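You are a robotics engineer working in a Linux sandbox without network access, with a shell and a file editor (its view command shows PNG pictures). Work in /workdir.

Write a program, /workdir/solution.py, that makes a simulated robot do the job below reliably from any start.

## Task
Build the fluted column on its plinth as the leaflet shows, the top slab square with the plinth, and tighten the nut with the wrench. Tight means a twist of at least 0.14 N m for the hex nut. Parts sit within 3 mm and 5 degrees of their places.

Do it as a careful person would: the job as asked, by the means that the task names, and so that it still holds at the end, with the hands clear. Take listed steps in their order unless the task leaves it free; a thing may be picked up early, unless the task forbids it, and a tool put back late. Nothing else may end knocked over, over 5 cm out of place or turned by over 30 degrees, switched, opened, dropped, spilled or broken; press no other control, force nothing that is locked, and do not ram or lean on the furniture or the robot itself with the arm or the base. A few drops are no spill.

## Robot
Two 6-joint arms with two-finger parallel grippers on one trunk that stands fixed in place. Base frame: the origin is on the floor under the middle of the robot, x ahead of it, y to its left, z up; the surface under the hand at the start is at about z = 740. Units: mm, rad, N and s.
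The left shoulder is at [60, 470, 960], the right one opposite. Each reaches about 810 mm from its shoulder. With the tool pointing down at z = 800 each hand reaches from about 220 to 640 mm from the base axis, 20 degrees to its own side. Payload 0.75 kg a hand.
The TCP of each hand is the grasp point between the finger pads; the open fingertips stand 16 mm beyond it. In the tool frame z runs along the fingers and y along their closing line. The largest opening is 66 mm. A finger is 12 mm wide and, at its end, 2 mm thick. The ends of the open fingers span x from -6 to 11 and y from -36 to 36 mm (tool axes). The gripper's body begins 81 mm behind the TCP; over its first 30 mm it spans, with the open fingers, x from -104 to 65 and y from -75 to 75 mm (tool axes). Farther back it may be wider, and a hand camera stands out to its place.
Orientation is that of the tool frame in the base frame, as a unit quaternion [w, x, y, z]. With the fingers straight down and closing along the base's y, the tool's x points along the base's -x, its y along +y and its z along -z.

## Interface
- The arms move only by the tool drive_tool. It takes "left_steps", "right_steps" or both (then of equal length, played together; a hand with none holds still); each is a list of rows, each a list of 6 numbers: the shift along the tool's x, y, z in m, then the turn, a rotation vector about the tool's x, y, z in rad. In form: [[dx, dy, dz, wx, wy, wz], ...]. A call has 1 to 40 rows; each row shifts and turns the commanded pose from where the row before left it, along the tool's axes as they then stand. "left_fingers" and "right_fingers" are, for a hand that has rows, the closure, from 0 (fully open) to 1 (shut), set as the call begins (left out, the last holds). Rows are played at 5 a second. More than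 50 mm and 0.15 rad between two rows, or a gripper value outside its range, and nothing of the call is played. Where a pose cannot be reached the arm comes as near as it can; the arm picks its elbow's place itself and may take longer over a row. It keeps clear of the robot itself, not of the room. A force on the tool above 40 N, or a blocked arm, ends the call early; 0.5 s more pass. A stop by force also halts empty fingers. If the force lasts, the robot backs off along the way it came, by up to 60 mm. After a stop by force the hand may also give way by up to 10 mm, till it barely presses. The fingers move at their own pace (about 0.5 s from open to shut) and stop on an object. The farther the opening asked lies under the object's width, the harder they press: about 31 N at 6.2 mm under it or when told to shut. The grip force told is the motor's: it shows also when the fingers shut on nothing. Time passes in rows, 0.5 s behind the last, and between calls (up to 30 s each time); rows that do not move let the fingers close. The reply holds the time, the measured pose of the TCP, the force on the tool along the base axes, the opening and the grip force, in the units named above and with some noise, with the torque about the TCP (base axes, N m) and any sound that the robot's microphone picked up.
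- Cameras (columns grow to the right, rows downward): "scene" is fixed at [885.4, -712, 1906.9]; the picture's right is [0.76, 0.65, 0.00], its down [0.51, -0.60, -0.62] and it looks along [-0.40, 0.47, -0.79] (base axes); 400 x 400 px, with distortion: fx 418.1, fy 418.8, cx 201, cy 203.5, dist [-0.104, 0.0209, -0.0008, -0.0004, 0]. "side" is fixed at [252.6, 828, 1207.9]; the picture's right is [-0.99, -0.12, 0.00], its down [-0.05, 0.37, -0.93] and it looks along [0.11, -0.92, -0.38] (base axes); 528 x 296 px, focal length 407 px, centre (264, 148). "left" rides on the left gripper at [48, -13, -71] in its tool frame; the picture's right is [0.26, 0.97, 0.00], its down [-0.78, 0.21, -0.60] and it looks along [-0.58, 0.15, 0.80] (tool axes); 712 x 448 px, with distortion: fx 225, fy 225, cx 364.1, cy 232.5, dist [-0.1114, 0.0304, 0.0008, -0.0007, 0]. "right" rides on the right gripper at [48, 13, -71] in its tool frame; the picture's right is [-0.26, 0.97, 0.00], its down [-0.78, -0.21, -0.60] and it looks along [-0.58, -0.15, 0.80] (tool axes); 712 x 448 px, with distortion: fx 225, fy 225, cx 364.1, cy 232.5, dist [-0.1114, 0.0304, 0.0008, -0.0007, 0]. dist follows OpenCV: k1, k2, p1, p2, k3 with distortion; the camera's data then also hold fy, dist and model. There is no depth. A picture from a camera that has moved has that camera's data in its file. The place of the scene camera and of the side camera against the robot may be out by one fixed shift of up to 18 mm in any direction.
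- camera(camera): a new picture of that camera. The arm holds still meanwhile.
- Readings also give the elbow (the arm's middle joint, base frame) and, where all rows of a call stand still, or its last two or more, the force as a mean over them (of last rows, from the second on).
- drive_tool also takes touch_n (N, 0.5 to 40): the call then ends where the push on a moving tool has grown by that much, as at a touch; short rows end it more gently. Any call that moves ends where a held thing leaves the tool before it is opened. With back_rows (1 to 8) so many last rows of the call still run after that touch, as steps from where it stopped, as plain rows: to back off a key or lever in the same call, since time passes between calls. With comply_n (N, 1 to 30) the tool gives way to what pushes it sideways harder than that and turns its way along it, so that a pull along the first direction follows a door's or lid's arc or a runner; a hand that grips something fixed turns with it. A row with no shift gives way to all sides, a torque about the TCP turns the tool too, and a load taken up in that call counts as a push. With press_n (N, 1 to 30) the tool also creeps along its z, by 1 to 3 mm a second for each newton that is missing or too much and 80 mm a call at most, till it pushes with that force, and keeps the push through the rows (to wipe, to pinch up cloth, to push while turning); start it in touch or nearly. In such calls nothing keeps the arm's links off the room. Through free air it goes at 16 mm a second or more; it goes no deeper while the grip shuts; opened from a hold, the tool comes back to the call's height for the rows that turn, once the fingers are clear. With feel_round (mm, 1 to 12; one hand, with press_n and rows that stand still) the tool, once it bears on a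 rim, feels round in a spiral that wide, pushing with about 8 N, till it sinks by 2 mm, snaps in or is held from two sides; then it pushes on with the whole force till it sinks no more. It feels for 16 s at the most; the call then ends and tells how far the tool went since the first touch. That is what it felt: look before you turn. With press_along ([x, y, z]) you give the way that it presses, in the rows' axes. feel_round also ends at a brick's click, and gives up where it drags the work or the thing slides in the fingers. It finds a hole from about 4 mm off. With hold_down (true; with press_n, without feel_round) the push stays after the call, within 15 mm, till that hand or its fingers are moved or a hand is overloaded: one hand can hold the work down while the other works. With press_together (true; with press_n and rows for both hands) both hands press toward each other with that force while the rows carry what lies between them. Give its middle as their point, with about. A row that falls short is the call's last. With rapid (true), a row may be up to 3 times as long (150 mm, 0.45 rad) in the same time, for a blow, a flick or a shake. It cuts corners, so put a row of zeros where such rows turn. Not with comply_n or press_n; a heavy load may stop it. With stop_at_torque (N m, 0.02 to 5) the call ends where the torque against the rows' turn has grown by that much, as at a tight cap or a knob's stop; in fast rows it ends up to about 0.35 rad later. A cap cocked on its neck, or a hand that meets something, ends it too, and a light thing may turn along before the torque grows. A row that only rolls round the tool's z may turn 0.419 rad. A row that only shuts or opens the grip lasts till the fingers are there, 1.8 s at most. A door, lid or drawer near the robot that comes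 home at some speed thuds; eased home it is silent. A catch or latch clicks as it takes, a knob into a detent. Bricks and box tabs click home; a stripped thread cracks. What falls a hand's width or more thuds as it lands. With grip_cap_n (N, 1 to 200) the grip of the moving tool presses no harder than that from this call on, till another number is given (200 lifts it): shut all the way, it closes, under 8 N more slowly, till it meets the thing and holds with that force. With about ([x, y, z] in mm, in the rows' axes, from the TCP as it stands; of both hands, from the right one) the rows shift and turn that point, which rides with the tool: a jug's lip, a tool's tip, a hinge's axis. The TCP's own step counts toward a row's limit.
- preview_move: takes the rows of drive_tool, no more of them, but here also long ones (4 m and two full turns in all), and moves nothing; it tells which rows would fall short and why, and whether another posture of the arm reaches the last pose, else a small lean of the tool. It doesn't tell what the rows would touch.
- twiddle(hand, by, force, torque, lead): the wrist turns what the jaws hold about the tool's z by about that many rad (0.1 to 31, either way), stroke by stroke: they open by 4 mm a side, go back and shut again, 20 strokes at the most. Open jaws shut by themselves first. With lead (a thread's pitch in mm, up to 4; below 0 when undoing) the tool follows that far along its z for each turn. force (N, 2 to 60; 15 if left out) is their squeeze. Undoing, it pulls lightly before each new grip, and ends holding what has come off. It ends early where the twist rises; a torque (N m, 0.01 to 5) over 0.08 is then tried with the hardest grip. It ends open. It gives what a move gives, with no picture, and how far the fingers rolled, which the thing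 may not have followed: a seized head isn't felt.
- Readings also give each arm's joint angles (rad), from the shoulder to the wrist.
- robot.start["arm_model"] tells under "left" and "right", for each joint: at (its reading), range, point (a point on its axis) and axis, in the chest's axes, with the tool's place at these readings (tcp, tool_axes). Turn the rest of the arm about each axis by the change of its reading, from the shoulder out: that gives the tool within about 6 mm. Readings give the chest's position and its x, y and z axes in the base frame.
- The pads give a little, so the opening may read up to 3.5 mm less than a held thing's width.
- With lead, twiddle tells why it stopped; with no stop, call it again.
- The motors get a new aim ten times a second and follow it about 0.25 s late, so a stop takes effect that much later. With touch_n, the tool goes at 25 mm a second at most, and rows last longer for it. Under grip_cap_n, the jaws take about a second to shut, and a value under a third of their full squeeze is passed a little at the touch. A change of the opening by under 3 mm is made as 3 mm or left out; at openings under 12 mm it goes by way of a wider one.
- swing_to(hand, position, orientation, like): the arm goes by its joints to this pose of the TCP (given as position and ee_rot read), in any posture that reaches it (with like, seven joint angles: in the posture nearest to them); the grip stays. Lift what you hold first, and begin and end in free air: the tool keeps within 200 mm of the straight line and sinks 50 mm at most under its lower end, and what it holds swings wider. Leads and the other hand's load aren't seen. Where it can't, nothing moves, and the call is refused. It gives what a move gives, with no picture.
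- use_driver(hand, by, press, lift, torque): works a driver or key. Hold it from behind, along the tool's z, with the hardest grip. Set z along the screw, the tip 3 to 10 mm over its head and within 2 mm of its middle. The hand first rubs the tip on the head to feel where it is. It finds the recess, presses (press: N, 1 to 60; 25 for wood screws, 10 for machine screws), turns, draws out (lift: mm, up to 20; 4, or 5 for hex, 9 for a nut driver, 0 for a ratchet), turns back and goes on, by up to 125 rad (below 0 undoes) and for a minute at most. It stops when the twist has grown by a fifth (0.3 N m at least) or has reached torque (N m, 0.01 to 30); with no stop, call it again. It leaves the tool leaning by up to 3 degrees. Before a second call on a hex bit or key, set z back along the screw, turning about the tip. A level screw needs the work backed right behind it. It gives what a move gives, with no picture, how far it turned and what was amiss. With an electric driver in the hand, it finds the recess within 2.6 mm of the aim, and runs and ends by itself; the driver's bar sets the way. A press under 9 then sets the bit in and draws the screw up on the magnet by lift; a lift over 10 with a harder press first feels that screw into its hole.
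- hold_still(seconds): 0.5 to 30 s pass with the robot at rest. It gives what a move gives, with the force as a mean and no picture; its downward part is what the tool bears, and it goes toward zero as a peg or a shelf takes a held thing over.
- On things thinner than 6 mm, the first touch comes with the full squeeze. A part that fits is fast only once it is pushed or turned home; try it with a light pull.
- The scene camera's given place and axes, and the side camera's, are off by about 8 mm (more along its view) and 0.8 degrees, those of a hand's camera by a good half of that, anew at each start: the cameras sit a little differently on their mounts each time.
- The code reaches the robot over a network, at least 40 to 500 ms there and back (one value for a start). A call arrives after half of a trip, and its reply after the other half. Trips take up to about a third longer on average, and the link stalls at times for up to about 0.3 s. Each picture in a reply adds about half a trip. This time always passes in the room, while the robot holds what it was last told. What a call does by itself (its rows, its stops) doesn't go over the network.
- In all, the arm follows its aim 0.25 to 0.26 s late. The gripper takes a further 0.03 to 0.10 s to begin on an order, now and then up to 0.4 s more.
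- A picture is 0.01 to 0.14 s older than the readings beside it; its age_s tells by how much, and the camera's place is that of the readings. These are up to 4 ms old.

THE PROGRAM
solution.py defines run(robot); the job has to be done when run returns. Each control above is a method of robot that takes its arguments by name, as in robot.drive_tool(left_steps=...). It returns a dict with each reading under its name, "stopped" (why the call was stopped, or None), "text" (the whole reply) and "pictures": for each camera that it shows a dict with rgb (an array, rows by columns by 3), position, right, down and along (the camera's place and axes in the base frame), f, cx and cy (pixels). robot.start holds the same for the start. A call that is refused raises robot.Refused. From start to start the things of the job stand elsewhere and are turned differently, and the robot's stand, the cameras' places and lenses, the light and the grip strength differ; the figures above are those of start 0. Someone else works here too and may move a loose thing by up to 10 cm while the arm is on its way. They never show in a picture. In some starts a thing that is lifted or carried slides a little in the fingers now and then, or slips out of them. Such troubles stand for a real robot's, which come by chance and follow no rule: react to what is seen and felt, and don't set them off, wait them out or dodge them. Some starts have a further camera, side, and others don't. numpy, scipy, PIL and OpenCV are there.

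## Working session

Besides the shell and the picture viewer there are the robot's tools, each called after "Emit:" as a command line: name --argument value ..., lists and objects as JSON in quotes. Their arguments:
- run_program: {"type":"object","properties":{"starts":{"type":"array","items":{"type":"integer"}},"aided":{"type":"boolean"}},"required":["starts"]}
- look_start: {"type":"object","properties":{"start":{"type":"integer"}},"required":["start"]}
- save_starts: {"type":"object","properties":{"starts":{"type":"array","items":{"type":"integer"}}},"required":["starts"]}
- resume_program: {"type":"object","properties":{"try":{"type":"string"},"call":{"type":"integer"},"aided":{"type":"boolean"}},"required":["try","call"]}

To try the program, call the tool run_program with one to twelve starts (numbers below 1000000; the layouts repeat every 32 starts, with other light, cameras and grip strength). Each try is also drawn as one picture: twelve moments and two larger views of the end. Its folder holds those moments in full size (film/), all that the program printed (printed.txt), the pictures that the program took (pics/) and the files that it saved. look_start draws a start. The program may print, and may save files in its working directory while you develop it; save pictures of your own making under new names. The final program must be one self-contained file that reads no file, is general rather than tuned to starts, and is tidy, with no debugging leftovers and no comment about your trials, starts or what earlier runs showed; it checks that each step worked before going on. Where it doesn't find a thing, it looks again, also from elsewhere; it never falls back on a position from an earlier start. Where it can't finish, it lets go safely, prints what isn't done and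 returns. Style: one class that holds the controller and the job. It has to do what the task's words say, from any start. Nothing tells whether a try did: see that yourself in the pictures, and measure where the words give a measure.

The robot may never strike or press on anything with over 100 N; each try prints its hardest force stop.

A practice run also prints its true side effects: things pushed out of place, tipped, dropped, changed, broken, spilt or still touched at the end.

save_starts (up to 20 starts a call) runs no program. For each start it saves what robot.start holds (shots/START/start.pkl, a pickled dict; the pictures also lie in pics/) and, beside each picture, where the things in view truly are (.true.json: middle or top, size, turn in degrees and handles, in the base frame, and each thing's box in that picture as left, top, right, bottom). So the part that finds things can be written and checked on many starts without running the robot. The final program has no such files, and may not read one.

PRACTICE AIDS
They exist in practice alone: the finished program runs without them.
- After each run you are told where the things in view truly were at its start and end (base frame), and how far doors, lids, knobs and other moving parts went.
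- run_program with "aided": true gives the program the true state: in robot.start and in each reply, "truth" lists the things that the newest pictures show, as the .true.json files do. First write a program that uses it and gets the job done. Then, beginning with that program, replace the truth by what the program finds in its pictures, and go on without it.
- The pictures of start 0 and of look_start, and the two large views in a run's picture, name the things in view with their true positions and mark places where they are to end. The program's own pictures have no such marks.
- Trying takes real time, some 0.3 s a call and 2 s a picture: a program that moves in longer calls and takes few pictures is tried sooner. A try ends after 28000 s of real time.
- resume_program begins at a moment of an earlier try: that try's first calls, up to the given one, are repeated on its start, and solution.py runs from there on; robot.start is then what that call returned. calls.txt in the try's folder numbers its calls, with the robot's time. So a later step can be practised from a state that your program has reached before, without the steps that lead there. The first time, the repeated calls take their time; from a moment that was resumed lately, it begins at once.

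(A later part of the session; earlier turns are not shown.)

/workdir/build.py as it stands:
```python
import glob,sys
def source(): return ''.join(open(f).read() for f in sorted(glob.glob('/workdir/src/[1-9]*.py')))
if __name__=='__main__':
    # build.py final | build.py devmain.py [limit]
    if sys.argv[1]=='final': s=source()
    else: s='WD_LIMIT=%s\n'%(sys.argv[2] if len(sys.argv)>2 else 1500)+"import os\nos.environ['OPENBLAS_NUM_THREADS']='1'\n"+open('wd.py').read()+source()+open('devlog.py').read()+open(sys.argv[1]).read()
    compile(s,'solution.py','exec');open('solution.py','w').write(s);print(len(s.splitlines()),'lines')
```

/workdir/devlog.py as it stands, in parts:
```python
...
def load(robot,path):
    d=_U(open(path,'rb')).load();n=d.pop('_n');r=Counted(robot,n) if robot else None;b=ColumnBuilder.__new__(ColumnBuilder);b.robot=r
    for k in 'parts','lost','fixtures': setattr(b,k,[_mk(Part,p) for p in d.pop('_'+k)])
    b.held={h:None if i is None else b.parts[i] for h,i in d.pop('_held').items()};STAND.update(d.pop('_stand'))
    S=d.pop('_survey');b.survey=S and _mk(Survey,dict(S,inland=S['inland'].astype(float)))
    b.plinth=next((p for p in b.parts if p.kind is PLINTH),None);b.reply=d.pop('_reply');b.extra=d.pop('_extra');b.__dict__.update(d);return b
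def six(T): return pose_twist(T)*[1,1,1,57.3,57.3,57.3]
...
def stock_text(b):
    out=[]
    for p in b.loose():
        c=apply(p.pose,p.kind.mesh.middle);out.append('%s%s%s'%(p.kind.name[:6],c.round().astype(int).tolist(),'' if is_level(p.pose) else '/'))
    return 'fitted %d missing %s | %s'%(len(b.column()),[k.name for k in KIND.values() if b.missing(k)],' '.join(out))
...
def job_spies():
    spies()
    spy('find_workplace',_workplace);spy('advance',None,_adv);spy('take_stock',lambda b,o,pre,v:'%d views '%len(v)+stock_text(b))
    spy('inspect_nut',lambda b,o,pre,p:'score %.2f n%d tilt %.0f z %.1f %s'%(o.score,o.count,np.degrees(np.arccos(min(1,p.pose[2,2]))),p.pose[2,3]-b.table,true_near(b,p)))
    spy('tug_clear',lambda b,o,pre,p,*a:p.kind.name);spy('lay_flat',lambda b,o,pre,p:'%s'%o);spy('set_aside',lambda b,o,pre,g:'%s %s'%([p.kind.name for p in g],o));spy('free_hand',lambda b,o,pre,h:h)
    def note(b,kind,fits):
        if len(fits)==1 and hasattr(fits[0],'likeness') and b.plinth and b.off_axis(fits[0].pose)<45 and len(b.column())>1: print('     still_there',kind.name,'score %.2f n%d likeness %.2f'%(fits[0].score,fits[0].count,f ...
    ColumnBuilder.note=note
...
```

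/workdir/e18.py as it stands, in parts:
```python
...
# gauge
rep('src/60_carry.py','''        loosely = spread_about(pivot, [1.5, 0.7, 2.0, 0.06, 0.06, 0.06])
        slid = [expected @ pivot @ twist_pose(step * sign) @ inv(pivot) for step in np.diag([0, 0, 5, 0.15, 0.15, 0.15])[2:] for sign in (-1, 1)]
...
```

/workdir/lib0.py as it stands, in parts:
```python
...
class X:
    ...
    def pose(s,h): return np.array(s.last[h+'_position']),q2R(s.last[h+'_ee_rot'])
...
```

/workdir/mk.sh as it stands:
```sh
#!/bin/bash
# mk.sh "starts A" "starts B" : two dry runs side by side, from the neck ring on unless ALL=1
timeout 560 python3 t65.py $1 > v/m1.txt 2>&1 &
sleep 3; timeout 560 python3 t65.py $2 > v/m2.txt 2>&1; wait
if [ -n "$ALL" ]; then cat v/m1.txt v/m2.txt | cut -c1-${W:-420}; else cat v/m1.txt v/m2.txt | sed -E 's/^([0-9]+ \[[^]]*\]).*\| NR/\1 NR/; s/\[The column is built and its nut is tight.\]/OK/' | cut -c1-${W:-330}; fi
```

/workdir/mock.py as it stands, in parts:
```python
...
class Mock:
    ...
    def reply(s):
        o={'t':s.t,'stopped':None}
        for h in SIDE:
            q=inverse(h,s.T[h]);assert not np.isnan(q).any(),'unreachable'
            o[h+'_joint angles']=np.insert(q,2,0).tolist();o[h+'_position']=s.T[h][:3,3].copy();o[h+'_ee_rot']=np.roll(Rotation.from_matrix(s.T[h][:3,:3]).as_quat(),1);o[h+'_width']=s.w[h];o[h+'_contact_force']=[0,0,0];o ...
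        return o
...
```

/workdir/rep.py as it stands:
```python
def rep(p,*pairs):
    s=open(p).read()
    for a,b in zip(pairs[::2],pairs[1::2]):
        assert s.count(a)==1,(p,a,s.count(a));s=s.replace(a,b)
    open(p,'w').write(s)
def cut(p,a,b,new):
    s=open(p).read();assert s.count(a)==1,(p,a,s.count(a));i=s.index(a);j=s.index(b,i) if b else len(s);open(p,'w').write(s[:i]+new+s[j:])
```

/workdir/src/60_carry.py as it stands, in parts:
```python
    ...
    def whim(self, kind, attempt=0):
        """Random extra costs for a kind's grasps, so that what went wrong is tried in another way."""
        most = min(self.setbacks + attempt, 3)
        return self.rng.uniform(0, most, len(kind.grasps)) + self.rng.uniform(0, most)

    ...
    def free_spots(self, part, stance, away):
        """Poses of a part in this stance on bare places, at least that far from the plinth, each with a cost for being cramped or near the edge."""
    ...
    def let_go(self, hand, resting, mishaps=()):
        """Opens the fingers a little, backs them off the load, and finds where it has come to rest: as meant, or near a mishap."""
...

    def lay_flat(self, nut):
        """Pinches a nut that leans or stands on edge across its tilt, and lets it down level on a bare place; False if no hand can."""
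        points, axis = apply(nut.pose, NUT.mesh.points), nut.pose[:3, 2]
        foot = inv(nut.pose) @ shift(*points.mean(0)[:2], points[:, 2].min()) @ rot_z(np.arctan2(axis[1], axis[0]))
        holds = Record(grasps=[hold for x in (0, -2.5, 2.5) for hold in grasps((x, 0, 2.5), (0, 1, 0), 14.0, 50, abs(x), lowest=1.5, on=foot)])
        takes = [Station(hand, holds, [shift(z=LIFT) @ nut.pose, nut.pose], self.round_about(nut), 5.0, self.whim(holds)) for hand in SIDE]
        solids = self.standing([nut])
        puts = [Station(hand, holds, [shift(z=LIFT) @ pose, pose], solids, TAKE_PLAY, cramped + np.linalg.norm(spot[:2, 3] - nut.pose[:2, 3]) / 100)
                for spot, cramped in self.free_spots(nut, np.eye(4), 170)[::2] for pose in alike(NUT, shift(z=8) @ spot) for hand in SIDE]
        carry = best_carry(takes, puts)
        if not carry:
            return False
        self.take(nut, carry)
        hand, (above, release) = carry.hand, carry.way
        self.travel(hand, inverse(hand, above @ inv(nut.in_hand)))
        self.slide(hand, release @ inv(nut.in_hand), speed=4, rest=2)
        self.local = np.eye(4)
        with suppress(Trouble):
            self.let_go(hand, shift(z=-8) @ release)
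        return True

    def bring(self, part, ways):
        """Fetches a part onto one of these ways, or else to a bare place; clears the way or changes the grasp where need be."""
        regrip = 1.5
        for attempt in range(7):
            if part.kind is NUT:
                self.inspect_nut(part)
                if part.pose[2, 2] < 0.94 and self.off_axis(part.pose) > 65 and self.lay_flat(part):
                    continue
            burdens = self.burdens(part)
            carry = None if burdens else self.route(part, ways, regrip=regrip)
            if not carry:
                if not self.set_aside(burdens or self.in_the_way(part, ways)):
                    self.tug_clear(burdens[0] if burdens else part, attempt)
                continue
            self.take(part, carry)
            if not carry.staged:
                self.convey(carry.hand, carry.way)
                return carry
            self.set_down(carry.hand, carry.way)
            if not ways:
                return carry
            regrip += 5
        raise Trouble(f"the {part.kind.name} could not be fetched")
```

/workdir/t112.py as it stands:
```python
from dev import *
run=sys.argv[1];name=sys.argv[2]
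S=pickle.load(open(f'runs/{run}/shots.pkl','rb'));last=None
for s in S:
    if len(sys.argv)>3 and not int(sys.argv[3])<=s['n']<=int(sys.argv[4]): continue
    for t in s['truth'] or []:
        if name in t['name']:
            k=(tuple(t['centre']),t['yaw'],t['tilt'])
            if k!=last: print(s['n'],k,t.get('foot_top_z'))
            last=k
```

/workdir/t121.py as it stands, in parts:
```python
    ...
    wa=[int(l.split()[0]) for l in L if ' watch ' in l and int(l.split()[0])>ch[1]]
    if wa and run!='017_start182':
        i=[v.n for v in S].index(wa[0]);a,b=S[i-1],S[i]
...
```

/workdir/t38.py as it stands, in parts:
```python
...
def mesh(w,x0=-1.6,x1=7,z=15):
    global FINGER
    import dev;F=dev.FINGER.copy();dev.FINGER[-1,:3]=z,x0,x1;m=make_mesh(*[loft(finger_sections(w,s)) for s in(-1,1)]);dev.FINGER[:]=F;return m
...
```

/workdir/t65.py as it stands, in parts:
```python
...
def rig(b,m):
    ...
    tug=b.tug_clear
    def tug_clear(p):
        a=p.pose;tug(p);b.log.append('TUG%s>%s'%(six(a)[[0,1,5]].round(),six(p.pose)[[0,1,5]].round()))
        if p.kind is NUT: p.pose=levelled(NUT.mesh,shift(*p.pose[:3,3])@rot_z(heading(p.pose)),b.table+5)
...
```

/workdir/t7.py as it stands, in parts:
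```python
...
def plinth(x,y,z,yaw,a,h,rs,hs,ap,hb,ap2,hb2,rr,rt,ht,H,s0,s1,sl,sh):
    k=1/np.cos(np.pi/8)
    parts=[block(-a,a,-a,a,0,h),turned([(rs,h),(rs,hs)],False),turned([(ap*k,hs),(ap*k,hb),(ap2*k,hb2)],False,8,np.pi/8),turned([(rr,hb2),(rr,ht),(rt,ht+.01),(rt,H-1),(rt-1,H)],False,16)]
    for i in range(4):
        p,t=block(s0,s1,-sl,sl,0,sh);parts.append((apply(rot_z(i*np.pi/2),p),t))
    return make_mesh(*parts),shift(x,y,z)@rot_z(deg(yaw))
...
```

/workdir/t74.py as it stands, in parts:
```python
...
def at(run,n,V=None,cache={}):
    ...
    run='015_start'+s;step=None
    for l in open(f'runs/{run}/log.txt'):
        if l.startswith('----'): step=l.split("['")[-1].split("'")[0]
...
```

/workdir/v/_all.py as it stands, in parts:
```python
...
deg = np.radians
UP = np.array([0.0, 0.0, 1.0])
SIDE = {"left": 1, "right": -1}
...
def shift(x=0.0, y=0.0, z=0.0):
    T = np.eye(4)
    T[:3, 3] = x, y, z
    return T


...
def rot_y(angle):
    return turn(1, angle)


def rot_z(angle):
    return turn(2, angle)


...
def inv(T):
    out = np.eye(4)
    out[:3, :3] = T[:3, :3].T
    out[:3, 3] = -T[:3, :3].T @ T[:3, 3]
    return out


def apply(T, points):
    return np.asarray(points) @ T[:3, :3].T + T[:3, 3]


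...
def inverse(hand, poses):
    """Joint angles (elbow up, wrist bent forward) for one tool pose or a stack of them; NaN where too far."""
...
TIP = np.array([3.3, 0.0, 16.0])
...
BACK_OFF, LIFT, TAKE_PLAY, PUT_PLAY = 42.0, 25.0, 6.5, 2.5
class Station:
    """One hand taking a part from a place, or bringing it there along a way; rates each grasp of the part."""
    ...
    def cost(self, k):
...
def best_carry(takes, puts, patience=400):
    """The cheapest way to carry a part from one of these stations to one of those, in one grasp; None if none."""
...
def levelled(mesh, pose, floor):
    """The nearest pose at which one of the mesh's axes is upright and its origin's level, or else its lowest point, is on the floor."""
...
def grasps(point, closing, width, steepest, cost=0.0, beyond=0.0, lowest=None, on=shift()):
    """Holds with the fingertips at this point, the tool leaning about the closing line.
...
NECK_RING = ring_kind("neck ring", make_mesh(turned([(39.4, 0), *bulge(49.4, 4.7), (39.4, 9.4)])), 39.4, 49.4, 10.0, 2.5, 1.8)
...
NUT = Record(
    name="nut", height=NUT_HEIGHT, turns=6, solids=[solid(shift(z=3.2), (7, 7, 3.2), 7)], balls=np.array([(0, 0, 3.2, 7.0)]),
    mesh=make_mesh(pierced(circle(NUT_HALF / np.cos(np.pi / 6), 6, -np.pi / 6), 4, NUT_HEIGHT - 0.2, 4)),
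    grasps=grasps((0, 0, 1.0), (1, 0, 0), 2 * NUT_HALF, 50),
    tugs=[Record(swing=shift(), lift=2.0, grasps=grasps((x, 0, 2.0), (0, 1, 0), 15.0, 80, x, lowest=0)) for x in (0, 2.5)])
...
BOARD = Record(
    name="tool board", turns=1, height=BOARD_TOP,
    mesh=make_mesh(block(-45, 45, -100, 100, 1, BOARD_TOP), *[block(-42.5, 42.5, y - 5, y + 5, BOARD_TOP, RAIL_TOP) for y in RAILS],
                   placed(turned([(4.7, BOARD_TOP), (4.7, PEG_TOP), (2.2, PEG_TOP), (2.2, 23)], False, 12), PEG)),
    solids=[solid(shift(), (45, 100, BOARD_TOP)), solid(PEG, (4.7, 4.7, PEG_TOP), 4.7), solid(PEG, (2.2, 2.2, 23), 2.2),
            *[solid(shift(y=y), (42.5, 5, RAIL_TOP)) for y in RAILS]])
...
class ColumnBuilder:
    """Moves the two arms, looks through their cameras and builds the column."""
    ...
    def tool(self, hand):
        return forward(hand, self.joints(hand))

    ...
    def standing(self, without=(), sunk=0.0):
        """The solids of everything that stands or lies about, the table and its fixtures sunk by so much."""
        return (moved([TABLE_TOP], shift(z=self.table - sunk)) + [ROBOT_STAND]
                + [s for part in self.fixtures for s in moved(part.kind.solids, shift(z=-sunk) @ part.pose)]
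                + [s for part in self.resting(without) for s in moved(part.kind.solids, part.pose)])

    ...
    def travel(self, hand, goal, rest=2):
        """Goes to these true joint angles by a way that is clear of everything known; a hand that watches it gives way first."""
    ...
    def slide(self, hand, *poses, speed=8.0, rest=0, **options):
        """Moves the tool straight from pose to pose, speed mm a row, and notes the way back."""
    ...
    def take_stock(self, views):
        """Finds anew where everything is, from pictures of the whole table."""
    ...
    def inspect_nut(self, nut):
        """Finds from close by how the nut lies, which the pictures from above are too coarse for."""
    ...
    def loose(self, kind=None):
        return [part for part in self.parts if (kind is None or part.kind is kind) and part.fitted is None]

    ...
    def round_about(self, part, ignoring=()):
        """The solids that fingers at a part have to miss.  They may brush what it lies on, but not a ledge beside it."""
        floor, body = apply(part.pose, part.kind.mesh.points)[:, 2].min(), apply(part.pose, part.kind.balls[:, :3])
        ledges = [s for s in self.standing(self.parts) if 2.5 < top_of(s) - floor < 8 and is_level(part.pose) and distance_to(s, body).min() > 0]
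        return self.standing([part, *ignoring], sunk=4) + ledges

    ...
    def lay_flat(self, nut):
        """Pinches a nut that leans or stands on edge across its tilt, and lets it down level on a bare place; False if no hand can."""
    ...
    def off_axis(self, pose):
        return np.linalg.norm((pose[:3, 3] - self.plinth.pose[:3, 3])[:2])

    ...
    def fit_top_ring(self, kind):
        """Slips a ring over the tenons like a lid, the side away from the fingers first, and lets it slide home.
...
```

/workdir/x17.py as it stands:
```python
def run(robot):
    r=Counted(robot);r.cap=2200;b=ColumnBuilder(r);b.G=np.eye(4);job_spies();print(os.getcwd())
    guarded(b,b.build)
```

```bash
cd /workdir && cat > t124.py <<'EOF'
from t74 import *
import time
class Stop(Exception): pass
for run,ns in (('017_start161',[561,653,678,755,802,858]),('017_start182',[784])):
  for n in ns:
    b,v=at(run,n)
    L=[l for l in open(f'runs/{run}/log.txt') if l.split() and l.split()[0]==str(n) and 'inspect' in l]
    nut=b.loose(NUT)[0];S=at.__defaults__[1][run][0];i=[x.n for x in S].index(n)
    views=[x for x in S[max(i-2,0):i+1]]
    b.look_round=lambda *a,**k:views
    try: f=b.inspect_nut(nut)
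    except Trouble as e: print(n,e);continue
    got=[]
    def take(p,c): got.append(c);raise Stop
    b.take=take;t0=time.time()
    try: r=b.lay_flat(nut)
    except Stop: r=True
    print(run,n,'tilt %.0f'%np.degrees(np.arccos(nut.pose[2,2])),'pos',nut.pose[:3,3].round(),r,'%.1fs'%(time.time()-t0),[(c.hand,round(np.degrees(c.grasp.lean)),round(c.cost,1),c.way[-1][:3,3].round(),np.round(c.way[-1][:3,2],2)) for c in got])
    for c in got:
        T=c.start@c.grasp.tool;T2=c.way[-1]@c.grasp.tool
        print('     take tool z',T[:3,2].round(2),'y',T[:3,1].round(2),'tip',apply(T,TIP).round(1),'| put tool z',T2[:3,2].round(2),'tip',apply(T2,TIP).round(1),'table',b.table)
EOF
python3 t124.py 2>&1 | cut -c1-220; python3 t112.py 017_start167 neck 320 420 | cut -c1-120; sed -n 1,60p src/20_plan.py | grep -n "class Station" ; grep -n "class Station" -A75 src/20_plan.py
```

```text
017_start161 561 tilt 62 pos [344. 192. 750.] False 0.5s []
017_start161 653 tilt 90 pos [354. 201. 751.] True 0.5s [('left', -50, np.float64(8.2), array([410.,  75., 747.]), array([0., 0., 1.]))]
     take tool z [ 0.74  0.2  -0.64] y [-0.26  0.97  0.  ] tip [351.1 200.  750. ] | put tool z [ 0.64  0.   -0.77] tip [410.6  75.  750.6] table 739.4061891250925
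017_start161 678 tilt 88 pos [385. 116. 746.] False 0.4s []
017_start161 755 tilt 90 pos [390. 117. 746.] True 0.4s [('left', -50, np.float64(6.0), array([410.,  75., 747.]), array([0., 0., 1.]))]
     take tool z [ 0.76  0.1  -0.64] y [-0.14  0.99 -0.  ] tip [387.3 116.1 745.1] | put tool z [ 0.64  0.   -0.77] tip [410.6  75.  750.6] table 739.4061891250925
017_start161 802 tilt 89 pos [357.  98. 746.] True 0.5s [('left', -50, np.float64(6.1), array([410.,  75., 747.]), array([0., 0., 1.]))]
     take tool z [ 0.74  0.21 -0.64] y [-0.27  0.96 -0.  ] tip [354.1  97.2 745.4] | put tool z [ 0.63 -0.03 -0.78] tip [410.8  75.  750.5] table 739.4061891250925
017_start161 858 tilt 90 pos [333.  98. 745.] False 0.5s []
017_start182 784 tilt 43 pos [372.  -1. 750.] True 0.5s [('right', -20, np.float64(5.5), array([ 365., -105.,  745.]), array([0., 0., 1.]))]
     take tool z [ 0.34 -0.02 -0.94] y [ 0.05  1.   -0.  ] tip [370.1  -1.  748. ] | put tool z [ 0.33 -0.19 -0.92] tip [ 367.3 -106.3  745.7] table 737.4704258708043
320 ((293.0, -384.0, 745.0), -10.0, 0) [740.0, 750.0]
329 ((417.0, -16.0, 949.0), 109.0, 14) [928.0, 970.0]
332 ((416.0, -16.0, 947.0), 109.0, 14) [926.0, 968.0]
348 ((401.0, 3.0, 914.0), 78.0, 49) [859.0, 970.0]
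154:class Station:
155-    """One hand taking a part from a place, or bringing it there along a way; rates each grasp of the part."""
156-
157-    def __init__(self, hand, kind, way, solids, play, extra=0.0):
158-        self.hand, self.kind, self.way, self.solids, self.play = hand, kind, way, solids, play
159-        tools = np.array(way) @ np.array([hold.tool for hold in kind.grasps])[:, None]
160-        self.Q = inverse(hand, np.concatenate([tools] + [tools[:, -1:] @ shift(z=-BACK_OFF * k / 3) for k in (1, 2, 3)], 1))
161-        spare = ease_along(self.Q)
162-        elbow = np.nan_to_num(self.Q[:, len(way) - 1, 2])
163-        stretch = 0.2 / np.sin(np.maximum(elbow - 0.196, 0.1) / 2) + (play <= PUT_PLAY) * np.maximum(deg(45) - elbow, 0) / deg(3)
164-        self.bound = np.where(spare > 0.01, 0.25 / (np.abs(spare) + 0.03) + stretch, np.inf) + extra
165-        self.costs = {}
166-
167-    def cost(self, k):
168-        if k not in self.costs:
169-            balls = hand_balls(self.hand, self.kind.grasps[k].width + 2 * self.play)
170-            balls[:, 3] += np.minimum(0.04 * (TIP[2] - balls[:, 2]), 6)
171-            room = Room(self.hand, balls, self.solids).clearance(self.Q[k], 12).min()
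172-            self.costs[k] = self.bound[k] + 4 / (room + 0.5) if room > 0.3 else np.inf
173-        return self.costs[k]
174-
175-
176-def best_carry(takes, puts, patience=400):
177-    """The cheapest way to carry a part from one of these stations to one of those, in one grasp; None if none."""
178-    pairs = [(take, put) for take in takes for put in puts if take.hand == put.hand]
179-    if not pairs:
180-        return None
181-    own = np.array([hold.cost for hold in takes[0].kind.grasps])
182-    bounds = np.array([take.bound + put.bound + own for take, put in pairs])
183-    best = None
184-    for index in np.argsort(bounds, axis=None):
185-        pair, k = divmod(index, len(own))
186-        if bounds[pair, k] + 0.7 >= (best.cost if best else np.inf) or patience < 0:
187-            break
188-        take, put = pairs[pair]
189-        patience -= (k not in take.costs) + (k not in put.costs)
190-        if take.cost(k) < np.inf and take.cost(k) + put.cost(k) + own[k] < (best.cost if best else np.inf):
191-            best = Record(cost=take.cost(k) + put.cost(k) + own[k], hand=take.hand, grasp=take.kind.grasps[k],
192-                          play=take.play, start=take.way[-1], lift=(take.way[0] - take.way[-1])[2, 3], way=put.way, staged=False)
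193-    return best
194-
195-
196-def carry_costs(takes, choices):
197-    """The cost of the best carry to each of several lists of stations; a fixed high one where it takes two grasps."""
198-    carries = [best_carry(takes, puts, 60) for puts in choices]
199-    return [min(carry.cost, 12.0) if carry else 12.0 for carry in carries]
200-
201-
202-def cheapest(stations, count):
203-    """For each hand and grasp, the least cost among these stations."""
204-    costs = {hand: np.full(count, np.inf) for hand in SIDE}
205-    for station in stations:
206-        for k in np.nonzero(station.bound + 0.3 < costs[station.hand])[0]:
207-            costs[station.hand][k] = min(costs[station.hand][k], station.cost(k))
208-    return costs
```

```bash
cd /workdir && cat > t125.py <<'EOF'
from t74 import *
for run,ns in (('017_start161',[561,678,858]),):
  for n in ns:
    b,v=at(run,n)
    nut=b.loose(NUT)[0];S=at.__defaults__[1][run][0];i=[x.n for x in S].index(n)
    views=[x for x in S[max(i-2,0):i+1]]
    b.look_round=lambda *a,**k:views;b.inspect_nut(nut)
    points, axis = apply(nut.pose, NUT.mesh.points), nut.pose[:3, 2]
    foot = inv(nut.pose) @ shift(*points.mean(0)[:2], points[:, 2].min()) @ rot_z(np.arctan2(axis[1], axis[0]))
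    board=[f for f in b.fixtures if f.kind is BOARD][0]
    print(n,'axis',axis.round(2),'mid in board',apply(inv(board.pose),points.mean(0)).round(1),'axis in board',(board.pose[:3,:3].T@axis).round(2),'low',points[:,2].min()-b.table,'plinth',b.plinth.pose[:3,3].round())
    holds = Record(grasps=[hold for x in (0, -2.5, 2.5) for hold in grasps((x, 0, 2.5), (0, 1, 0), 14.0, 70, abs(x), lowest=1.5, on=foot)])
    for hand in SIDE:
        st=Station(hand, holds, [shift(z=LIFT) @ nut.pose, nut.pose], b.round_about(nut), 5.0)
        print('  ',hand,[(k//30,round(np.degrees(holds.grasps[k].lean))*(1 if k%2 else -1),'%.1f'%st.cost(k)) for k in range(len(holds.grasps)) if np.isfinite(st.bound[k]) and np.isfinite(st.cost(k))])
        print('    reachable',[round(np.degrees(holds.grasps[k].lean))*(1 if k%2 else -1) for k in range(30) if np.isfinite(st.bound[k])])
EOF
python3 t125.py 2>&1 | cut -c1-420
```

```text
561 axis [ 0.88 -0.05  0.48] mid in board [ 35.5 -77.2  11.9] axis in board [ 0.88 -0.05  0.48] low 4.307152425720801 plinth [466. 238. 739.]
   left [(0, -40, '1.6'), (0, -30, '1.8'), (0, 0, '1.4'), (0, -10, '1.7'), (0, -20, '1.9'), (1, -40, '1.6'), (1, -30, '1.8'), (1, 0, '1.4'), (1, -10, '1.7'), (1, -20, '2.4'), (2, -50, '4.6'), (2, -40, '1.6'), (2, -30, '1.8'), (2, 0, '1.4'), (2, -10, '1.7'), (2, -20, '1.9')]
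    reachable [-60, 50, -50, 40, -40, 30, -30, 20, -20, 10, -10, 0, 0, -10, 10, -20, 20, -30, 30, -40, 40, -50, 50, -60, -70]
   right []
    reachable []
678 axis [0.96 0.28 0.03] mid in board [  77.2 -152.3    6.7] axis in board [0.96 0.28 0.03] low -0.22991223736698885 plinth [465. 239. 739.]
   left [(0, -50, '1.6'), (0, -40, '1.5'), (0, -30, '1.5'), (0, -20, '1.5'), (0, -10, '1.5'), (0, 0, '1.4'), (0, 0, '2.8'), (0, -10, '1.5'), (0, -20, '1.5'), (0, -30, '1.5'), (1, -50, '1.6'), (1, -40, '1.5'), (1, -30, '1.5'), (1, -20, '1.5'), (1, -10, '1.5'), (1, 0, '1.4'), (1, 0, '2.4'), (1, -10, '1.5'), (1, -20, '1.5'), (1, -30, '1.5'), (2, -50, '1.6'), (2, -40, '1.5'), (2, -30, '1.5'), (2, -20, '1.5'), (2, -10, '1
    reachable [-70, -60, -50, 40, -40, 30, -30, 20, -20, 10, -10, 0, 0, -10, 10, -20, 20, -30, 30, -40, 40, -50, -60, -70]
   right []
    reachable []
858 axis [-0.99 -0.11  0.  ] mid in board [  19.  -171.1    5.2] axis in board [-0.99 -0.11  0.  ] low -1.1091550522293119 plinth [465. 239. 739.]
   left [(0, 40, '1.6'), (0, 30, '1.5'), (0, -30, '2.0'), (0, 20, '1.5'), (0, -20, '1.8'), (0, 10, '1.6'), (0, -10, '1.7'), (0, 0, '1.5'), (0, 0, '1.5'), (0, -10, '1.7'), (0, 10, '1.5'), (0, -20, '1.8'), (0, -30, '2.1'), (1, 40, '1.6'), (1, 30, '1.5'), (1, -30, '2.0'), (1, 20, '1.5'), (1, -20, '1.8'), (1, 10, '1.6'), (1, -10, '1.7'), (1, 0, '1.5'), (1, 0, '1.5'), (1, -10, '1.7'), (1, 10, '1.6'), (1, -20, '1.8'), (1, 
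    reachable [70, 60, 50, 40, -40, 30, -30, 20, -20, 10, -10, 0, 0, -10, 10, -20, 20, -30, 30, -40, 40, 50, 60, 70]
   right [(0, 40, '4.7'), (0, 30, '5.8'), (1, 40, '4.9'), (1, 30, '6.3'), (2, 40, '4.5'), (2, 30, '5.4')]
    reachable [50, 40, 30, 30, 40, 50]
```

```bash
cd /workdir && cat > e19.py <<'EOF'
from rep import *
cut('src/60_carry.py','    def lay_flat(self, nut):','    def bring(self, part, ways):','''    def lay_flat(self, nut):
        """Pinches a nut that leans or stands on edge across its tilt, and lays it flat on a bare place; False if no hand can."""
        middle, axis = apply(nut.pose, NUT.mesh.middle), nut.pose[:3, 2]
        level, tilt = inv(nut.pose) @ shift(*middle) @ rot_z(np.arctan2(axis[1], axis[0])), np.arccos(axis[2])
        depth = middle[2] - apply(nut.pose, NUT.mesh.points)[:, 2].min()
        holds = Record(grasps=[hold for x in (0, -2.5, 2.5)
                               for hold in grasps((x, 0, 2.5), (0, 1, 0), 14.0, 50, abs(x), lowest=1.5, on=level @ shift(z=-depth))])
        takes = [Station(hand, holds, [shift(z=LIFT) @ nut.pose, nut.pose], self.round_about(nut), 5.0, self.whim(holds)) for hand in SIDE]
        spots = sorted(((cramped + np.linalg.norm(spot[:3, 3] - middle) / 100, shift(*spot[:3, 3] + 12 * UP))
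                        for spot, cramped in self.free_spots(nut, np.eye(4), 170)[::2]), key=lambda spot: spot[0])[:16]
        rightings = [(rot_y(face - tilt + np.sign(tilt - face) * left), 5 * left) for face in (0, np.pi) for left in deg([0, 15, 30])]
        solids = self.standing([nut])
        puts = [Station(hand, holds, [shift(z=z) @ spot @ rot_z(yaw) @ righting @ inv(level) for z in (LIFT, 0)], solids, TAKE_PLAY, cost + more)
                for (cost, spot), (righting, more), yaw, hand in itertools.product(spots, rightings, deg(np.arange(0, 360, 45)), SIDE)]
        carry = best_carry(takes, puts)
        if not carry:
            return False
        self.take(nut, carry)
        hand, (above, release) = carry.hand, carry.way
        self.travel(hand, inverse(hand, above @ inv(nut.in_hand)))
        self.slide(hand, release @ inv(nut.in_hand), speed=4, rest=2)
        self.local = np.eye(4)
        with suppress(Trouble):
            self.let_go(hand, levelled(NUT.mesh, release, self.table))
        return True

''')
EOF
python3 e19.py && python3 t124.py 2>&1 | cut -c1-220
```

```text
017_start161 561 tilt 62 pos [344. 192. 750.] False 0.5s []
017_start161 653 tilt 90 pos [354. 201. 751.] True 0.5s [('left', -50, np.float64(8.2), array([410.,  75., 748.]), array([-0.,  0.,  1.]))]
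     take tool z [ 0.74  0.2  -0.64] y [-0.26  0.97  0.  ] tip [351.1 200.  750. ] | put tool z [ 0.64 -0.   -0.77] tip [410.6  75.  751.4] table 739.4061891250925
017_start161 678 tilt 88 pos [385. 116. 746.] True 0.6s [('left', -50, np.float64(6.0), array([410.,  75., 755.]), array([-0., -0., -1.]))]
     take tool z [ 0.74  0.21 -0.64] y [-0.28  0.96  0.  ] tip [388.2 116.8 745.1] | put tool z [ 0.66 -0.   -0.75] tip [411.1  75.  751.4] table 739.4061891250925
017_start161 755 tilt 90 pos [390. 117. 746.] True 0.5s [('left', -50, np.float64(5.9), array([410.,  75., 748.]), array([-0.,  0.,  1.]))]
     take tool z [ 0.76  0.1  -0.64] y [-0.14  0.99 -0.  ] tip [387.3 116.1 745.1] | put tool z [ 0.64 -0.   -0.77] tip [410.6  75.  751.4] table 739.4061891250925
017_start161 802 tilt 89 pos [357.  98. 746.] True 0.6s [('left', -50, np.float64(6.0), array([320.,  75., 748.]), array([ 0., -0.,  1.]))]
     take tool z [ 0.74  0.21 -0.64] y [-0.27  0.96 -0.  ] tip [354.1  97.2 745.4] | put tool z [-0.   -0.63 -0.78] tip [320.   74.2 751.4] table 739.4061891250925
017_start161 858 tilt 90 pos [333.  98. 745.] True 0.6s [('left', 30, np.float64(7.0), array([320.,  74., 754.]), array([ 0.  ,  0.26, -0.97]))]
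     take tool z [-0.5  -0.05 -0.87] y [-0.11  0.99  0.  ] tip [330.   98.  742.7] | put tool z [-0.   -0.71 -0.71] tip [320.   73.  750.9] table 739.4061891250925
017_start182 784 tilt 43 pos [372.  -1. 750.] True 0.5s [('right', -20, np.float64(5.4), array([ 365., -105.,  746.]), array([ 0., -0.,  1.]))]
     take tool z [ 0.34 -0.02 -0.94] y [ 0.05  1.   -0.  ] tip [370.1  -1.  748. ] | put tool z [ 0.39 -0.   -0.92] tip [ 367.7 -105.   746.6] table 737.4704258708043
```

```bash
cd /workdir && cat > e20.py <<'EOF'
from rep import *
rep('src/20_plan.py','''        patience -= (k not in take.costs) + (k not in put.costs)
        if take.cost(k) < np.inf and take.cost(k) + put.cost(k) + own[k] < (best.cost if best else np.inf):
''','''        patience -= (k not in take.costs) + (take.cost(k) < np.inf and k not in put.costs)
        if take.cost(k) < np.inf and take.cost(k) + put.cost(k) + own[k] < (best.cost if best else np.inf):
''')
EOF
python3 e20.py && python3 t124.py 2>&1 | cut -c1-220 | head -4
cat > t126.py <<'EOF'
from t74 import *
run='017_start167';b,v=at(run,405);V=[x for x in at.__defaults__[1][run][0] if 336<x.n<=409];print(len(V))
b=load(None,f'runs/{run}/ck_336.pkl');h=[h for h in SIDE if b.held[h]]
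for h in h:
    ld=b.held[h];ld.pose,ld.in_hand,b.held[h]=b.tool(h)@ld.in_hand,None,None;b.parts.remove(ld);b.lost.append(ld);print('last',ld.pose[:3,3],b.off_axis(ld.pose))
b.note=lambda k,f:print('  ',k.name,['%.2f n%d'%(x.score,x.count) for x in f]) if k is NECK_RING else None
t0=time.time();b.take_stock(V);print(stock_text(b),time.time()-t0)
for p in b.loose(NECK_RING):
    print(six(inv(b.plinth.pose)@p.pose),np.degrees(np.arccos(p.pose[2,2])),apply(p.pose,p.kind.mesh.middle))
    class Stop(Exception): pass
    def take(p,c): print('take',c.hand,np.degrees(c.grasp.lean),c.cost,c.lift,c.staged,apply(c.start@c.grasp.tool,TIP));raise Stop
    b.take=take
    try: b.fit_top_ring(NECK_RING)
    except Stop: pass
EOF
python3 t126.py 2>&1 | cut -c1-250
```

```text
017_start161 561 tilt 62 pos [344. 192. 750.] False 0.7s []
017_start161 653 tilt 90 pos [354. 201. 751.] True 0.7s [('left', 20, np.float64(7.1), array([409.,  75., 748.]), array([0.26, 0.  , 0.97]))]
     take tool z [ 0.33  0.09 -0.94] y [ 0.26 -0.97 -0.  ] tip [351.1 200.  747.5] | put tool z [ 0.82 -0.   -0.57] tip [412.9  75.  750.6] table 739.4061891250925
017_start161 678 tilt 88 pos [385. 116. 746.] True 0.6s [('left', -50, np.float64(6.0), array([410.,  75., 755.]), array([-0., -0., -1.]))]
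Traceback (most recent call last):
  File "/workdir/t126.py", line 2, in <module>
    run='017_start167';b,v=at(run,405);V=[x for x in at.__defaults__[1][run][0] if 336<x.n<=409];print(len(V))
                           ~~^^^^^^^^^
  File "/workdir/t74.py", line 6, in at
    V,S=cache[run];i=[s['n'] for s in S].index(n)
                     ~~~~~~~~~~~~~~~~~~~~~~~~~^^^
ValueError: 405 is not in list
```

```bash
cd /workdir && cat > t127.py <<'EOF'
from t74 import *
run='017_start161';n=561
b,v=at(run,n)
nut=b.loose(NUT)[0];S=at.__defaults__[1][run][0];i=[x.n for x in S].index(n)
views=[x for x in S[max(i-2,0):i+1]]
b.look_round=lambda *a,**k:views;b.inspect_nut(nut)
g=ColumnBuilder.lay_flat.__globals__;bc=g['best_carry']
def spy_(takes,puts,*a):
    print(len(puts),b.setbacks)
    K=takes[0].kind.grasps
    for k in range(22):
        P=sorted((p for p in puts if p.hand=='left' and np.isfinite(p.bound[k])),key=lambda p:p.bound[k])
        print(k,round(np.degrees(K[k].lean)),'take %.1f %.1f'%(takes[0].bound[k],takes[0].cost(k) if np.isfinite(takes[0].bound[k]) else 99),len(P),sum(np.isfinite(p.cost(k)) for p in P[:100]))
    return bc(takes,puts,*a)
g['best_carry']=spy_
b.take=lambda *a:1/0
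print(b.lay_flat(nut))
EOF
python3 t127.py 2>&1 | tail -30; sed -i 's/at(run,405)/at(run,332)/' t126.py; python3 t126.py 2>&1 | cut -c1-250
```

```text
3 -40 take 0.8 1.6 218 0
4 -30 take 1.1 inf 274 61
5 -30 take 1.1 1.8 230 0
6 -20 take 1.0 inf 253 39
7 -20 take 1.1 inf 224 6
8 -10 take 0.8 inf 231 15
9 -10 take 0.9 inf 224 24
10 0 take 0.7 1.4 212 0
11 0 take 0.7 inf 225 22
12 10 take 0.9 1.7 216 0
13 10 take 0.7 inf 232 49
14 20 take 1.2 1.9 223 0
15 20 take 0.8 inf 256 61
16 30 take 1.1 inf 226 2
17 30 take 1.0 inf 276 84
18 40 take 0.8 inf 222 6
19 40 take 1.3 inf 296 95
20 50 take 0.6 inf 215 26
21 50 take 2.7 inf 295 98
Traceback (most recent call last):
  File "/workdir/t127.py", line 17, in <module>
    print(b.lay_flat(nut))
          ~~~~~~~~~~^^^^^
  File "/workdir/v/_all.py", line 2002, in lay_flat
    self.take(nut, carry)
    ~~~~~~~~~^^^^^^^^^^^^
  File "/workdir/t127.py", line 16, in <lambda>
    b.take=lambda *a:1/0
                     ~^~
ZeroDivisionError: division by zero
20
last [415.3  -10.28 925.79] 2.645319280134954
   neck ring ['0.52 n608']
   neck ring ['0.22 n650']
   neck ring ['0.22 n653']
   neck ring ['0.31 n664']
   neck ring ['0.00 n3']
fitted 10 missing [] | top sl[477, -464, 745] flared[472, -208, 745] neck r[401, 1, 912]/ spanne[232, 38, 759] strap[486, -174, 756]/ nut[284, -57, 755]/ 9.892234325408936
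[-11.21  10.45 171.87 -16.74 -47.06 -42.95] 48.68926975838205 [401.02   0.59 911.85]
take right -20.0 4.902851202593981 79.23282817448967 False [407.71 -32.   941.27]
```

```bash
cd /workdir && cat > e21.py <<'EOF'
from rep import *
rep('src/60_carry.py','''        carry = best_carry(takes, puts)
        if not carry:
            return False
        self.take(nut, carry)''','''        carry = best_carry(takes, puts, patience=4000)
        if not carry:
            return False
        self.take(nut, carry)''')
EOF
python3 e21.py && python3 t124.py 2>&1 | cut -c1-220 | head -2; ALL=1 W=330 ./mk.sh "1 4 17 22 27 11 19" "6 7 8 20 29 31 15"
```

```text
017_start161 561 tilt 62 pos [344. 192. 750.] True 1.0s [('left', 0, np.float64(7.9), array([408.,  75., 749.]), array([0.5 , 0.  , 0.87]))]
     take tool z [ 0. -0. -1.] y [-0.06 -1.   -0.  ] tip [346.5 191.8 746.2] | put tool z [ 0.52 -0.   -0.85] tip [412.8  75.  746.9] table 739.4061891250925
1 [465. 240.] BRl-30(4.7) lA+10(2.3) lA-20(2.2) lA-20(2.3) lA-10(2.4) lA-10(2.4) lA+10(2.5) lA+0(2.6) *lM-30(10.0) lA-10(2.9) | NRl-40(5.6) <203,35,135> FRl-30(3.5) <213,46,143> SL*r-20(6.7) SLl-30(2.9) <207,37,116> STl-30(2.4) <175,31,165> NUl+0(3.1) <212,21,96> sweep 180 lean 0 SPl+20(2.9) <210,34,94> (-19>-109:87) [The column
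4 [558. -64.] BRr-30(5.0) *lB-60(19.4) lA-70(5.9) rA-30(3.0) rA-40(3.3) lA-50(4.3) lA-50(4.8) rA-50(5.7) lA-60(8.3) *rM-20(16.4) rA-70(9.7) | NRr-40(4.4) <187,29,75> FRr-40(4.0) <210,39,126> SLr-40(4.2) <190,42,80> STr-50(3.8) <168,30,148> NUr-30(6.7) <171,31,165> sweep 60 lean -40 SP*r-20(9.2) SPr-30(5.0) <154,38,165> (+32>-22:
17 [465.  90.] BRl-30(5.5) *lB-40(16.3) rA-40(3.2) lA-20(2.4) lA-20(2.4) lA+10(2.5) lA-10(2.8) lA-10(2.7) lA-20(3.7) lA-30(4.0) | NRr-50(6.4) <168,49,153> FRr-50(6.8) <168,41,120> SLr-50(4.0) <159,48,139> STl-30(10.5) <178,28,136> NUl-20(4.3) <189,29,51> sweep 120 lean -30 SPl+0(4.1) <176,38,99> (-5>-50:43) (+12>-36:88) [The col
22 [515.  40.] BRl-30(7.2) *lA-20(4.8) ST*l-30(8.0) lA-30(2.6) lA-30(2.6) lA-40(2.7) lA-30(3.0) rA-40(3.4) lA-50(4.9) lA-60(6.5) *lM+40(14.2) rA-40(4.3) | NRr-50(10.2) <168,25,122> FR*r-20(8.6) FRl-40(4.5) <197,33,78> SLr-50(4.6) <160,37,155> STl-30(4.3) <161,37,164> NUl-30(9.3) <184,23,69> sweep 60 lean -50 SPl-20(4.7) <164,38,
Traceback (most recent call last):
  File "/workdir/t65.py", line 51, in <module>
    rig(b,m);t0=time.process_time();sys.modules['dev'].MOST_SETBACKS=1;b.build()
                                                                       ~~~~~~~^^
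  File "/workdir/v/_all.py", line 2434, in build
    self.advance()
    ~~~~~~~~~~~~^^
  File "/workdir/v/_all.py", line 2422, in advance
    step()
    ~~~~^^
  File "/workdir/v/_all.py", line 2176, in fit_strap
    carry = self.bring(part, [([seat @ shift(z=z) for z in heights], 0) for seat in self.seats(STRAP)])
  File "/workdir/v/_all.py", line 2023, in bring
    self.tug_clear(burdens[0] if burdens else part, attempt)
    ~~~~~~~~~~~~~~^^^^^^^^^^^^^^^^^^^^^^^^^^^^^^^^^^^^^^^^^^
TypeError: rig.<locals>.tug_clear() takes 1 positional argument but 2 were given
6 [515. -10.] BRr-30(5.0) lA-40(2.8) lA-50(3.2) lA-30(4.2) lA-40(3.6) *rK-60(20.4) rA-60(3.9) *lB-80(19.4) rA-30(3.7) *lM+20(13.0) rA-30(4.4) *lB+40(19.6) rA-30(3.7) | NRr-40(4.6) <181,45,121> ST*r-20(6.2) FRr-40(4.1) <210,39,137> SLr-40(3.4) <193,36,88> STr-50(3.6) <168,32,143> NUr-40(5.8) <167,35,139> sweep 60 lean -40 SPl-30(
7 [415. -10.] BRr-30(4.8) lA-30(2.5) lA-30(2.6) rA-30(2.7) lA-20(3.0) lA-20(3.2) rA-40(3.6) lA-30(4.2) lA-50(4.7) | NRr-30(3.5) <185,33,138> FRr-30(2.9) <196,38,160> SLr-30(2.7) <184,48,156> STr+20(3.1) <173,22,60> NUr-30(3.9) <172,26,167> sweep 120 lean -40 SPl+0(4.8) <167,50,71> (+5>-25:28) (+38>-25:87) [The column is built an
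8 [465.  40.] BRr-30(5.0) lB-40(10.2) lA-30(2.5) lA+20(2.6) lA-20(3.0) rA-30(3.1) lA-40(4.2) lA-40(4.7) *lB-40(17.7) rA-30(4.6) | NRr-40(4.3) <185,39,121> FRr-40(3.7) <184,50,126> SLr-40(3.3) <164,31,173> STl-40(2.9) <175,35,154> NUl-20(5.8) <177,19,72> sweep 120 lean -40 SPl-10(4.4) <176,38,84> (-2>-32:28) (+31>-32:88) [The col
Traceback (most recent call last):
  File "/workdir/t65.py", line 51, in <module>
    rig(b,m);t0=time.process_time();sys.modules['dev'].MOST_SETBACKS=1;b.build()
                                                                       ~~~~~~~^^
  File "/workdir/v/_all.py", line 2434, in build
    self.advance()
    ~~~~~~~~~~~~^^
  File "/workdir/v/_all.py", line 2422, in advance
    step()
    ~~~~^^
  File "/workdir/v/_all.py", line 2176, in fit_strap
    carry = self.bring(part, [([seat @ shift(z=z) for z in heights], 0) for seat in self.seats(STRAP)])
  File "/workdir/v/_all.py", line 2023, in bring
    self.tug_clear(burdens[0] if burdens else part, attempt)
    ~~~~~~~~~~~~~~^^^^^^^^^^^^^^^^^^^^^^^^^^^^^^^^^^^^^^^^^^
TypeError: rig.<locals>.tug_clear() takes 1 positional argument but 2 were given
```

```bash
cd /workdir && grep -n "tug_clear" t65.py mock.py | cut -c1-200; sed -i 's/def tug_clear(part)/def tug_clear(part,*a)/; s/def tug_clear(p)/def tug_clear(p,*a)/' t65.py mock.py; grep -n "tug_clear" t65.py mock.py | cut -c1-200
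```

```text
t65.py:43:    tug=b.tug_clear
t65.py:44:    def tug_clear(p):
t65.py:47:    b.tug_clear=tug_clear
t65.py:43:    tug=b.tug_clear
t65.py:44:    def tug_clear(p,*a):
t65.py:47:    b.tug_clear=tug_clear
```

```bash
cd /workdir && sed -n 44,47p t65.py; sed -i '44,46s/tug(p)/tug(p,*a)/' t65.py; ALL=1 W=400 ./mk.sh "27 11 19" "20 29 31 15" | sed -E 's/BR.*\| NR/NR/'
```

```text
    def tug_clear(p,*a):
        a=p.pose;tug(p);b.log.append('TUG%s>%s'%(six(a)[[0,1,5]].round(),six(p.pose)[[0,1,5]].round()))
        if p.kind is NUT: p.pose=levelled(NUT.mesh,shift(*p.pose[:3,3])@rot_z(heading(p.pose)),b.table+5)
    b.tug_clear=tug_clear
Traceback (most recent call last):
  File "/workdir/t65.py", line 51, in <module>
    rig(b,m);t0=time.process_time();sys.modules['dev'].MOST_SETBACKS=1;b.build()
                                                                       ~~~~~~~^^
  File "/workdir/v/_all.py", line 2434, in build
    self.advance()
    ~~~~~~~~~~~~^^
  File "/workdir/v/_all.py", line 2422, in advance
    step()
    ~~~~^^
  File "/workdir/v/_all.py", line 2176, in fit_strap
    carry = self.bring(part, [([seat @ shift(z=z) for z in heights], 0) for seat in self.seats(STRAP)])
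  File "/workdir/v/_all.py", line 2023, in bring
    self.tug_clear(burdens[0] if burdens else part, attempt)
    ~~~~~~~~~~~~~~^^^^^^^^^^^^^^^^^^^^^^^^^^^^^^^^^^^^^^^^^^
  File "/workdir/t65.py", line 45, in tug_clear
    a=p.pose;tug(p,*a);b.log.append('TUG%s>%s'%(six(a)[[0,1,5]].round(),six(p.pose)[[0,1,5]].round()))
             ~~~^^^^^^
TypeError: ColumnBuilder.tug_clear() takes 3 positional arguments but 6 were given
Traceback (most recent call last):
  File "/workdir/t65.py", line 51, in <module>
    rig(b,m);t0=time.process_time();sys.modules['dev'].MOST_SETBACKS=1;b.build()
                                                                       ~~~~~~~^^
  File "/workdir/v/_all.py", line 2434, in build
    self.advance()
    ~~~~~~~~~~~~^^
  File "/workdir/v/_all.py", line 2422, in advance
    step()
    ~~~~^^
  File "/workdir/v/_all.py", line 2176, in fit_strap
    carry = self.bring(part, [([seat @ shift(z=z) for z in heights], 0) for seat in self.seats(STRAP)])
  File "/workdir/v/_all.py", line 2023, in bring
    self.tug_clear(burdens[0] if burdens else part, attempt)
    ~~~~~~~~~~~~~~^^^^^^^^^^^^^^^^^^^^^^^^^^^^^^^^^^^^^^^^^^
  File "/workdir/t65.py", line 45, in tug_clear
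    a=p.pose;tug(p,*a);b.log.append('TUG%s>%s'%(six(a)[[0,1,5]].round(),six(p.pose)[[0,1,5]].round()))
             ~~~^^^^^^
TypeError: ColumnBuilder.tug_clear() takes 3 positional arguments but 6 were given
```

```bash
cd /workdir && sed -i '44s/p,\*a/p,*rest/; 45s/tug(p,\*a)/tug(p,*rest)/' t65.py; ALL=1 W=500 ./mk.sh "27 11 19" "20 29 31 15" | sed -E 's/BR.*\| NR/NR/'
```

```text
27 [465. -60.] NRr-30(3.4) <185,33,77> FRr-30(2.9) <192,34,102> SLr-30(3.0) <184,48,156> STl-20(19.2) TUG[587. 144.  88.]>[621. 227.  88.] STl-40(9.5) <177,28,157> NUr-20(4.5) <175,33,168> sweep 60 lean -30 SPr+0(4.8) <179,34,164> (+26>-28:52) (+35>-1:85) [The column is built and its nut is tight.] calls 410 t 697 cpu 23
11 [465.  40.] *rM-20(8.5) NRr-40(4.4) <181,45,121> FRr-40(3.7) <179,38,149> SLr-40(3.4) <166,37,157> STr-50(18.4) TUG[585. -41. 124.]>[ 551. -124.  124.] STr-30(11.4) TUG[ 551. -124.  124.]>[ 487. -148.   89.] STr-50(3.6) <159,39,152> NUl-20(6.7) <173,37,74> sweep 120 lean -40 SPl-10(4.4) <176,38,84> (-2>-32:28) (+31>-32:88) [The column is built and its nu
19 [515. -10.] NRr-40(4.7) <186,39,121> FRr-40(4.2) <204,36,131> SLr-40(3.3) <190,42,81> STl-50(7.1) <172,37,119> NUr-30(13.3) TUG[390. -12. -91.]>[372. -30. -91.] NUr-40(5.3) <167,35,139> sweep 60 lean -40 SPl-30(5.0) <150,32,55> (-2>-32:28) (+31>-32:88) [The column is built and its nut is tight.] calls 463 t 773 cpu 25
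20 [ 465. -110.] NRr-20(3.2) <185,33,75> FRr-20(2.6) <214,37,130> SLr-20(2.7) <183,25,87> STr-40(9.2) TUG[ 453. -205.    1.]>[ 453. -255. -179.] STr+10(2.9) <190,32,55> NUr-20(3.0) <172,34,144> sweep 180 lean 0 SPr+10(4.1) <200,30,163> (+30>-60:88) [The column is built and its nut is tight.] calls 391 t 668 cpu 22
29 [515.  40.] NRr-50(10.3) <175,38,103> FRr-50(10.4) <153,29,149> SLr-50(4.6) <190,42,82> STl-50(6.8) <175,31,142> NUl-30(9.0) <171,20,76> sweep 60 lean -50 SPl-20(4.7) <161,39,61> (-5>-35:27) (+27>-35:88) [The column is built and its nut is tight.] calls 409 t 681 cpu 23
31 [465.  40.] NRr-40(4.3) <186,39,121> FRr-40(3.9) <184,50,122> SLr-40(3.4) <166,37,158> STr+40(3.7) <157,38,172> NUl-20(7.8) <171,20,75> sweep 120 lean -40 SPl-10(4.4) <164,43,78> (-2>-32:28) (+31>-32:88) [The column is built and its nut is tight.] calls 449 t 755 cpu 23
15 [465. -10.] NRr-30(3.7) <181,41,120> FRr-30(3.2) <183,32,108> SLr-40(3.3) <182,35,82> STl-30(5.3) <184,24,143> NUr-30(12.3) TUG[343. -14. -89.]>[361. -32.  91.] NUl-30(6.0) <166,36,129> sweep 60 lean -30 SPl-20(4.6) <146,49,73> (+1>-29:27) (+34>-29:87) [The column is built and its nut is tight.] calls 416 t 683 cpu 19
```

```bash
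cd /workdir && rm -rf src_018 && cp -r src src_018 && python3 build.py x17.py 6300 && python3 -c "import ast;ast.parse(open('solution.py').read())" && cat wd.py && wc -l solution.py && df -h /workdir | tail -1
```

```text
2598 lines
import threading as _th, os as _os, sys as _sys, time as _tm, faulthandler as _fh
def _watch(limit=WD_LIMIT):
    _tm.sleep(limit); print('WATCHDOG', flush=True); _fh.dump_traceback(_sys.__stderr__); _os._exit(3)
_th.Thread(target=_watch, daemon=True).start()
2598 solution.py
/dev/vda        252G  6.7G   75G   9% /
```

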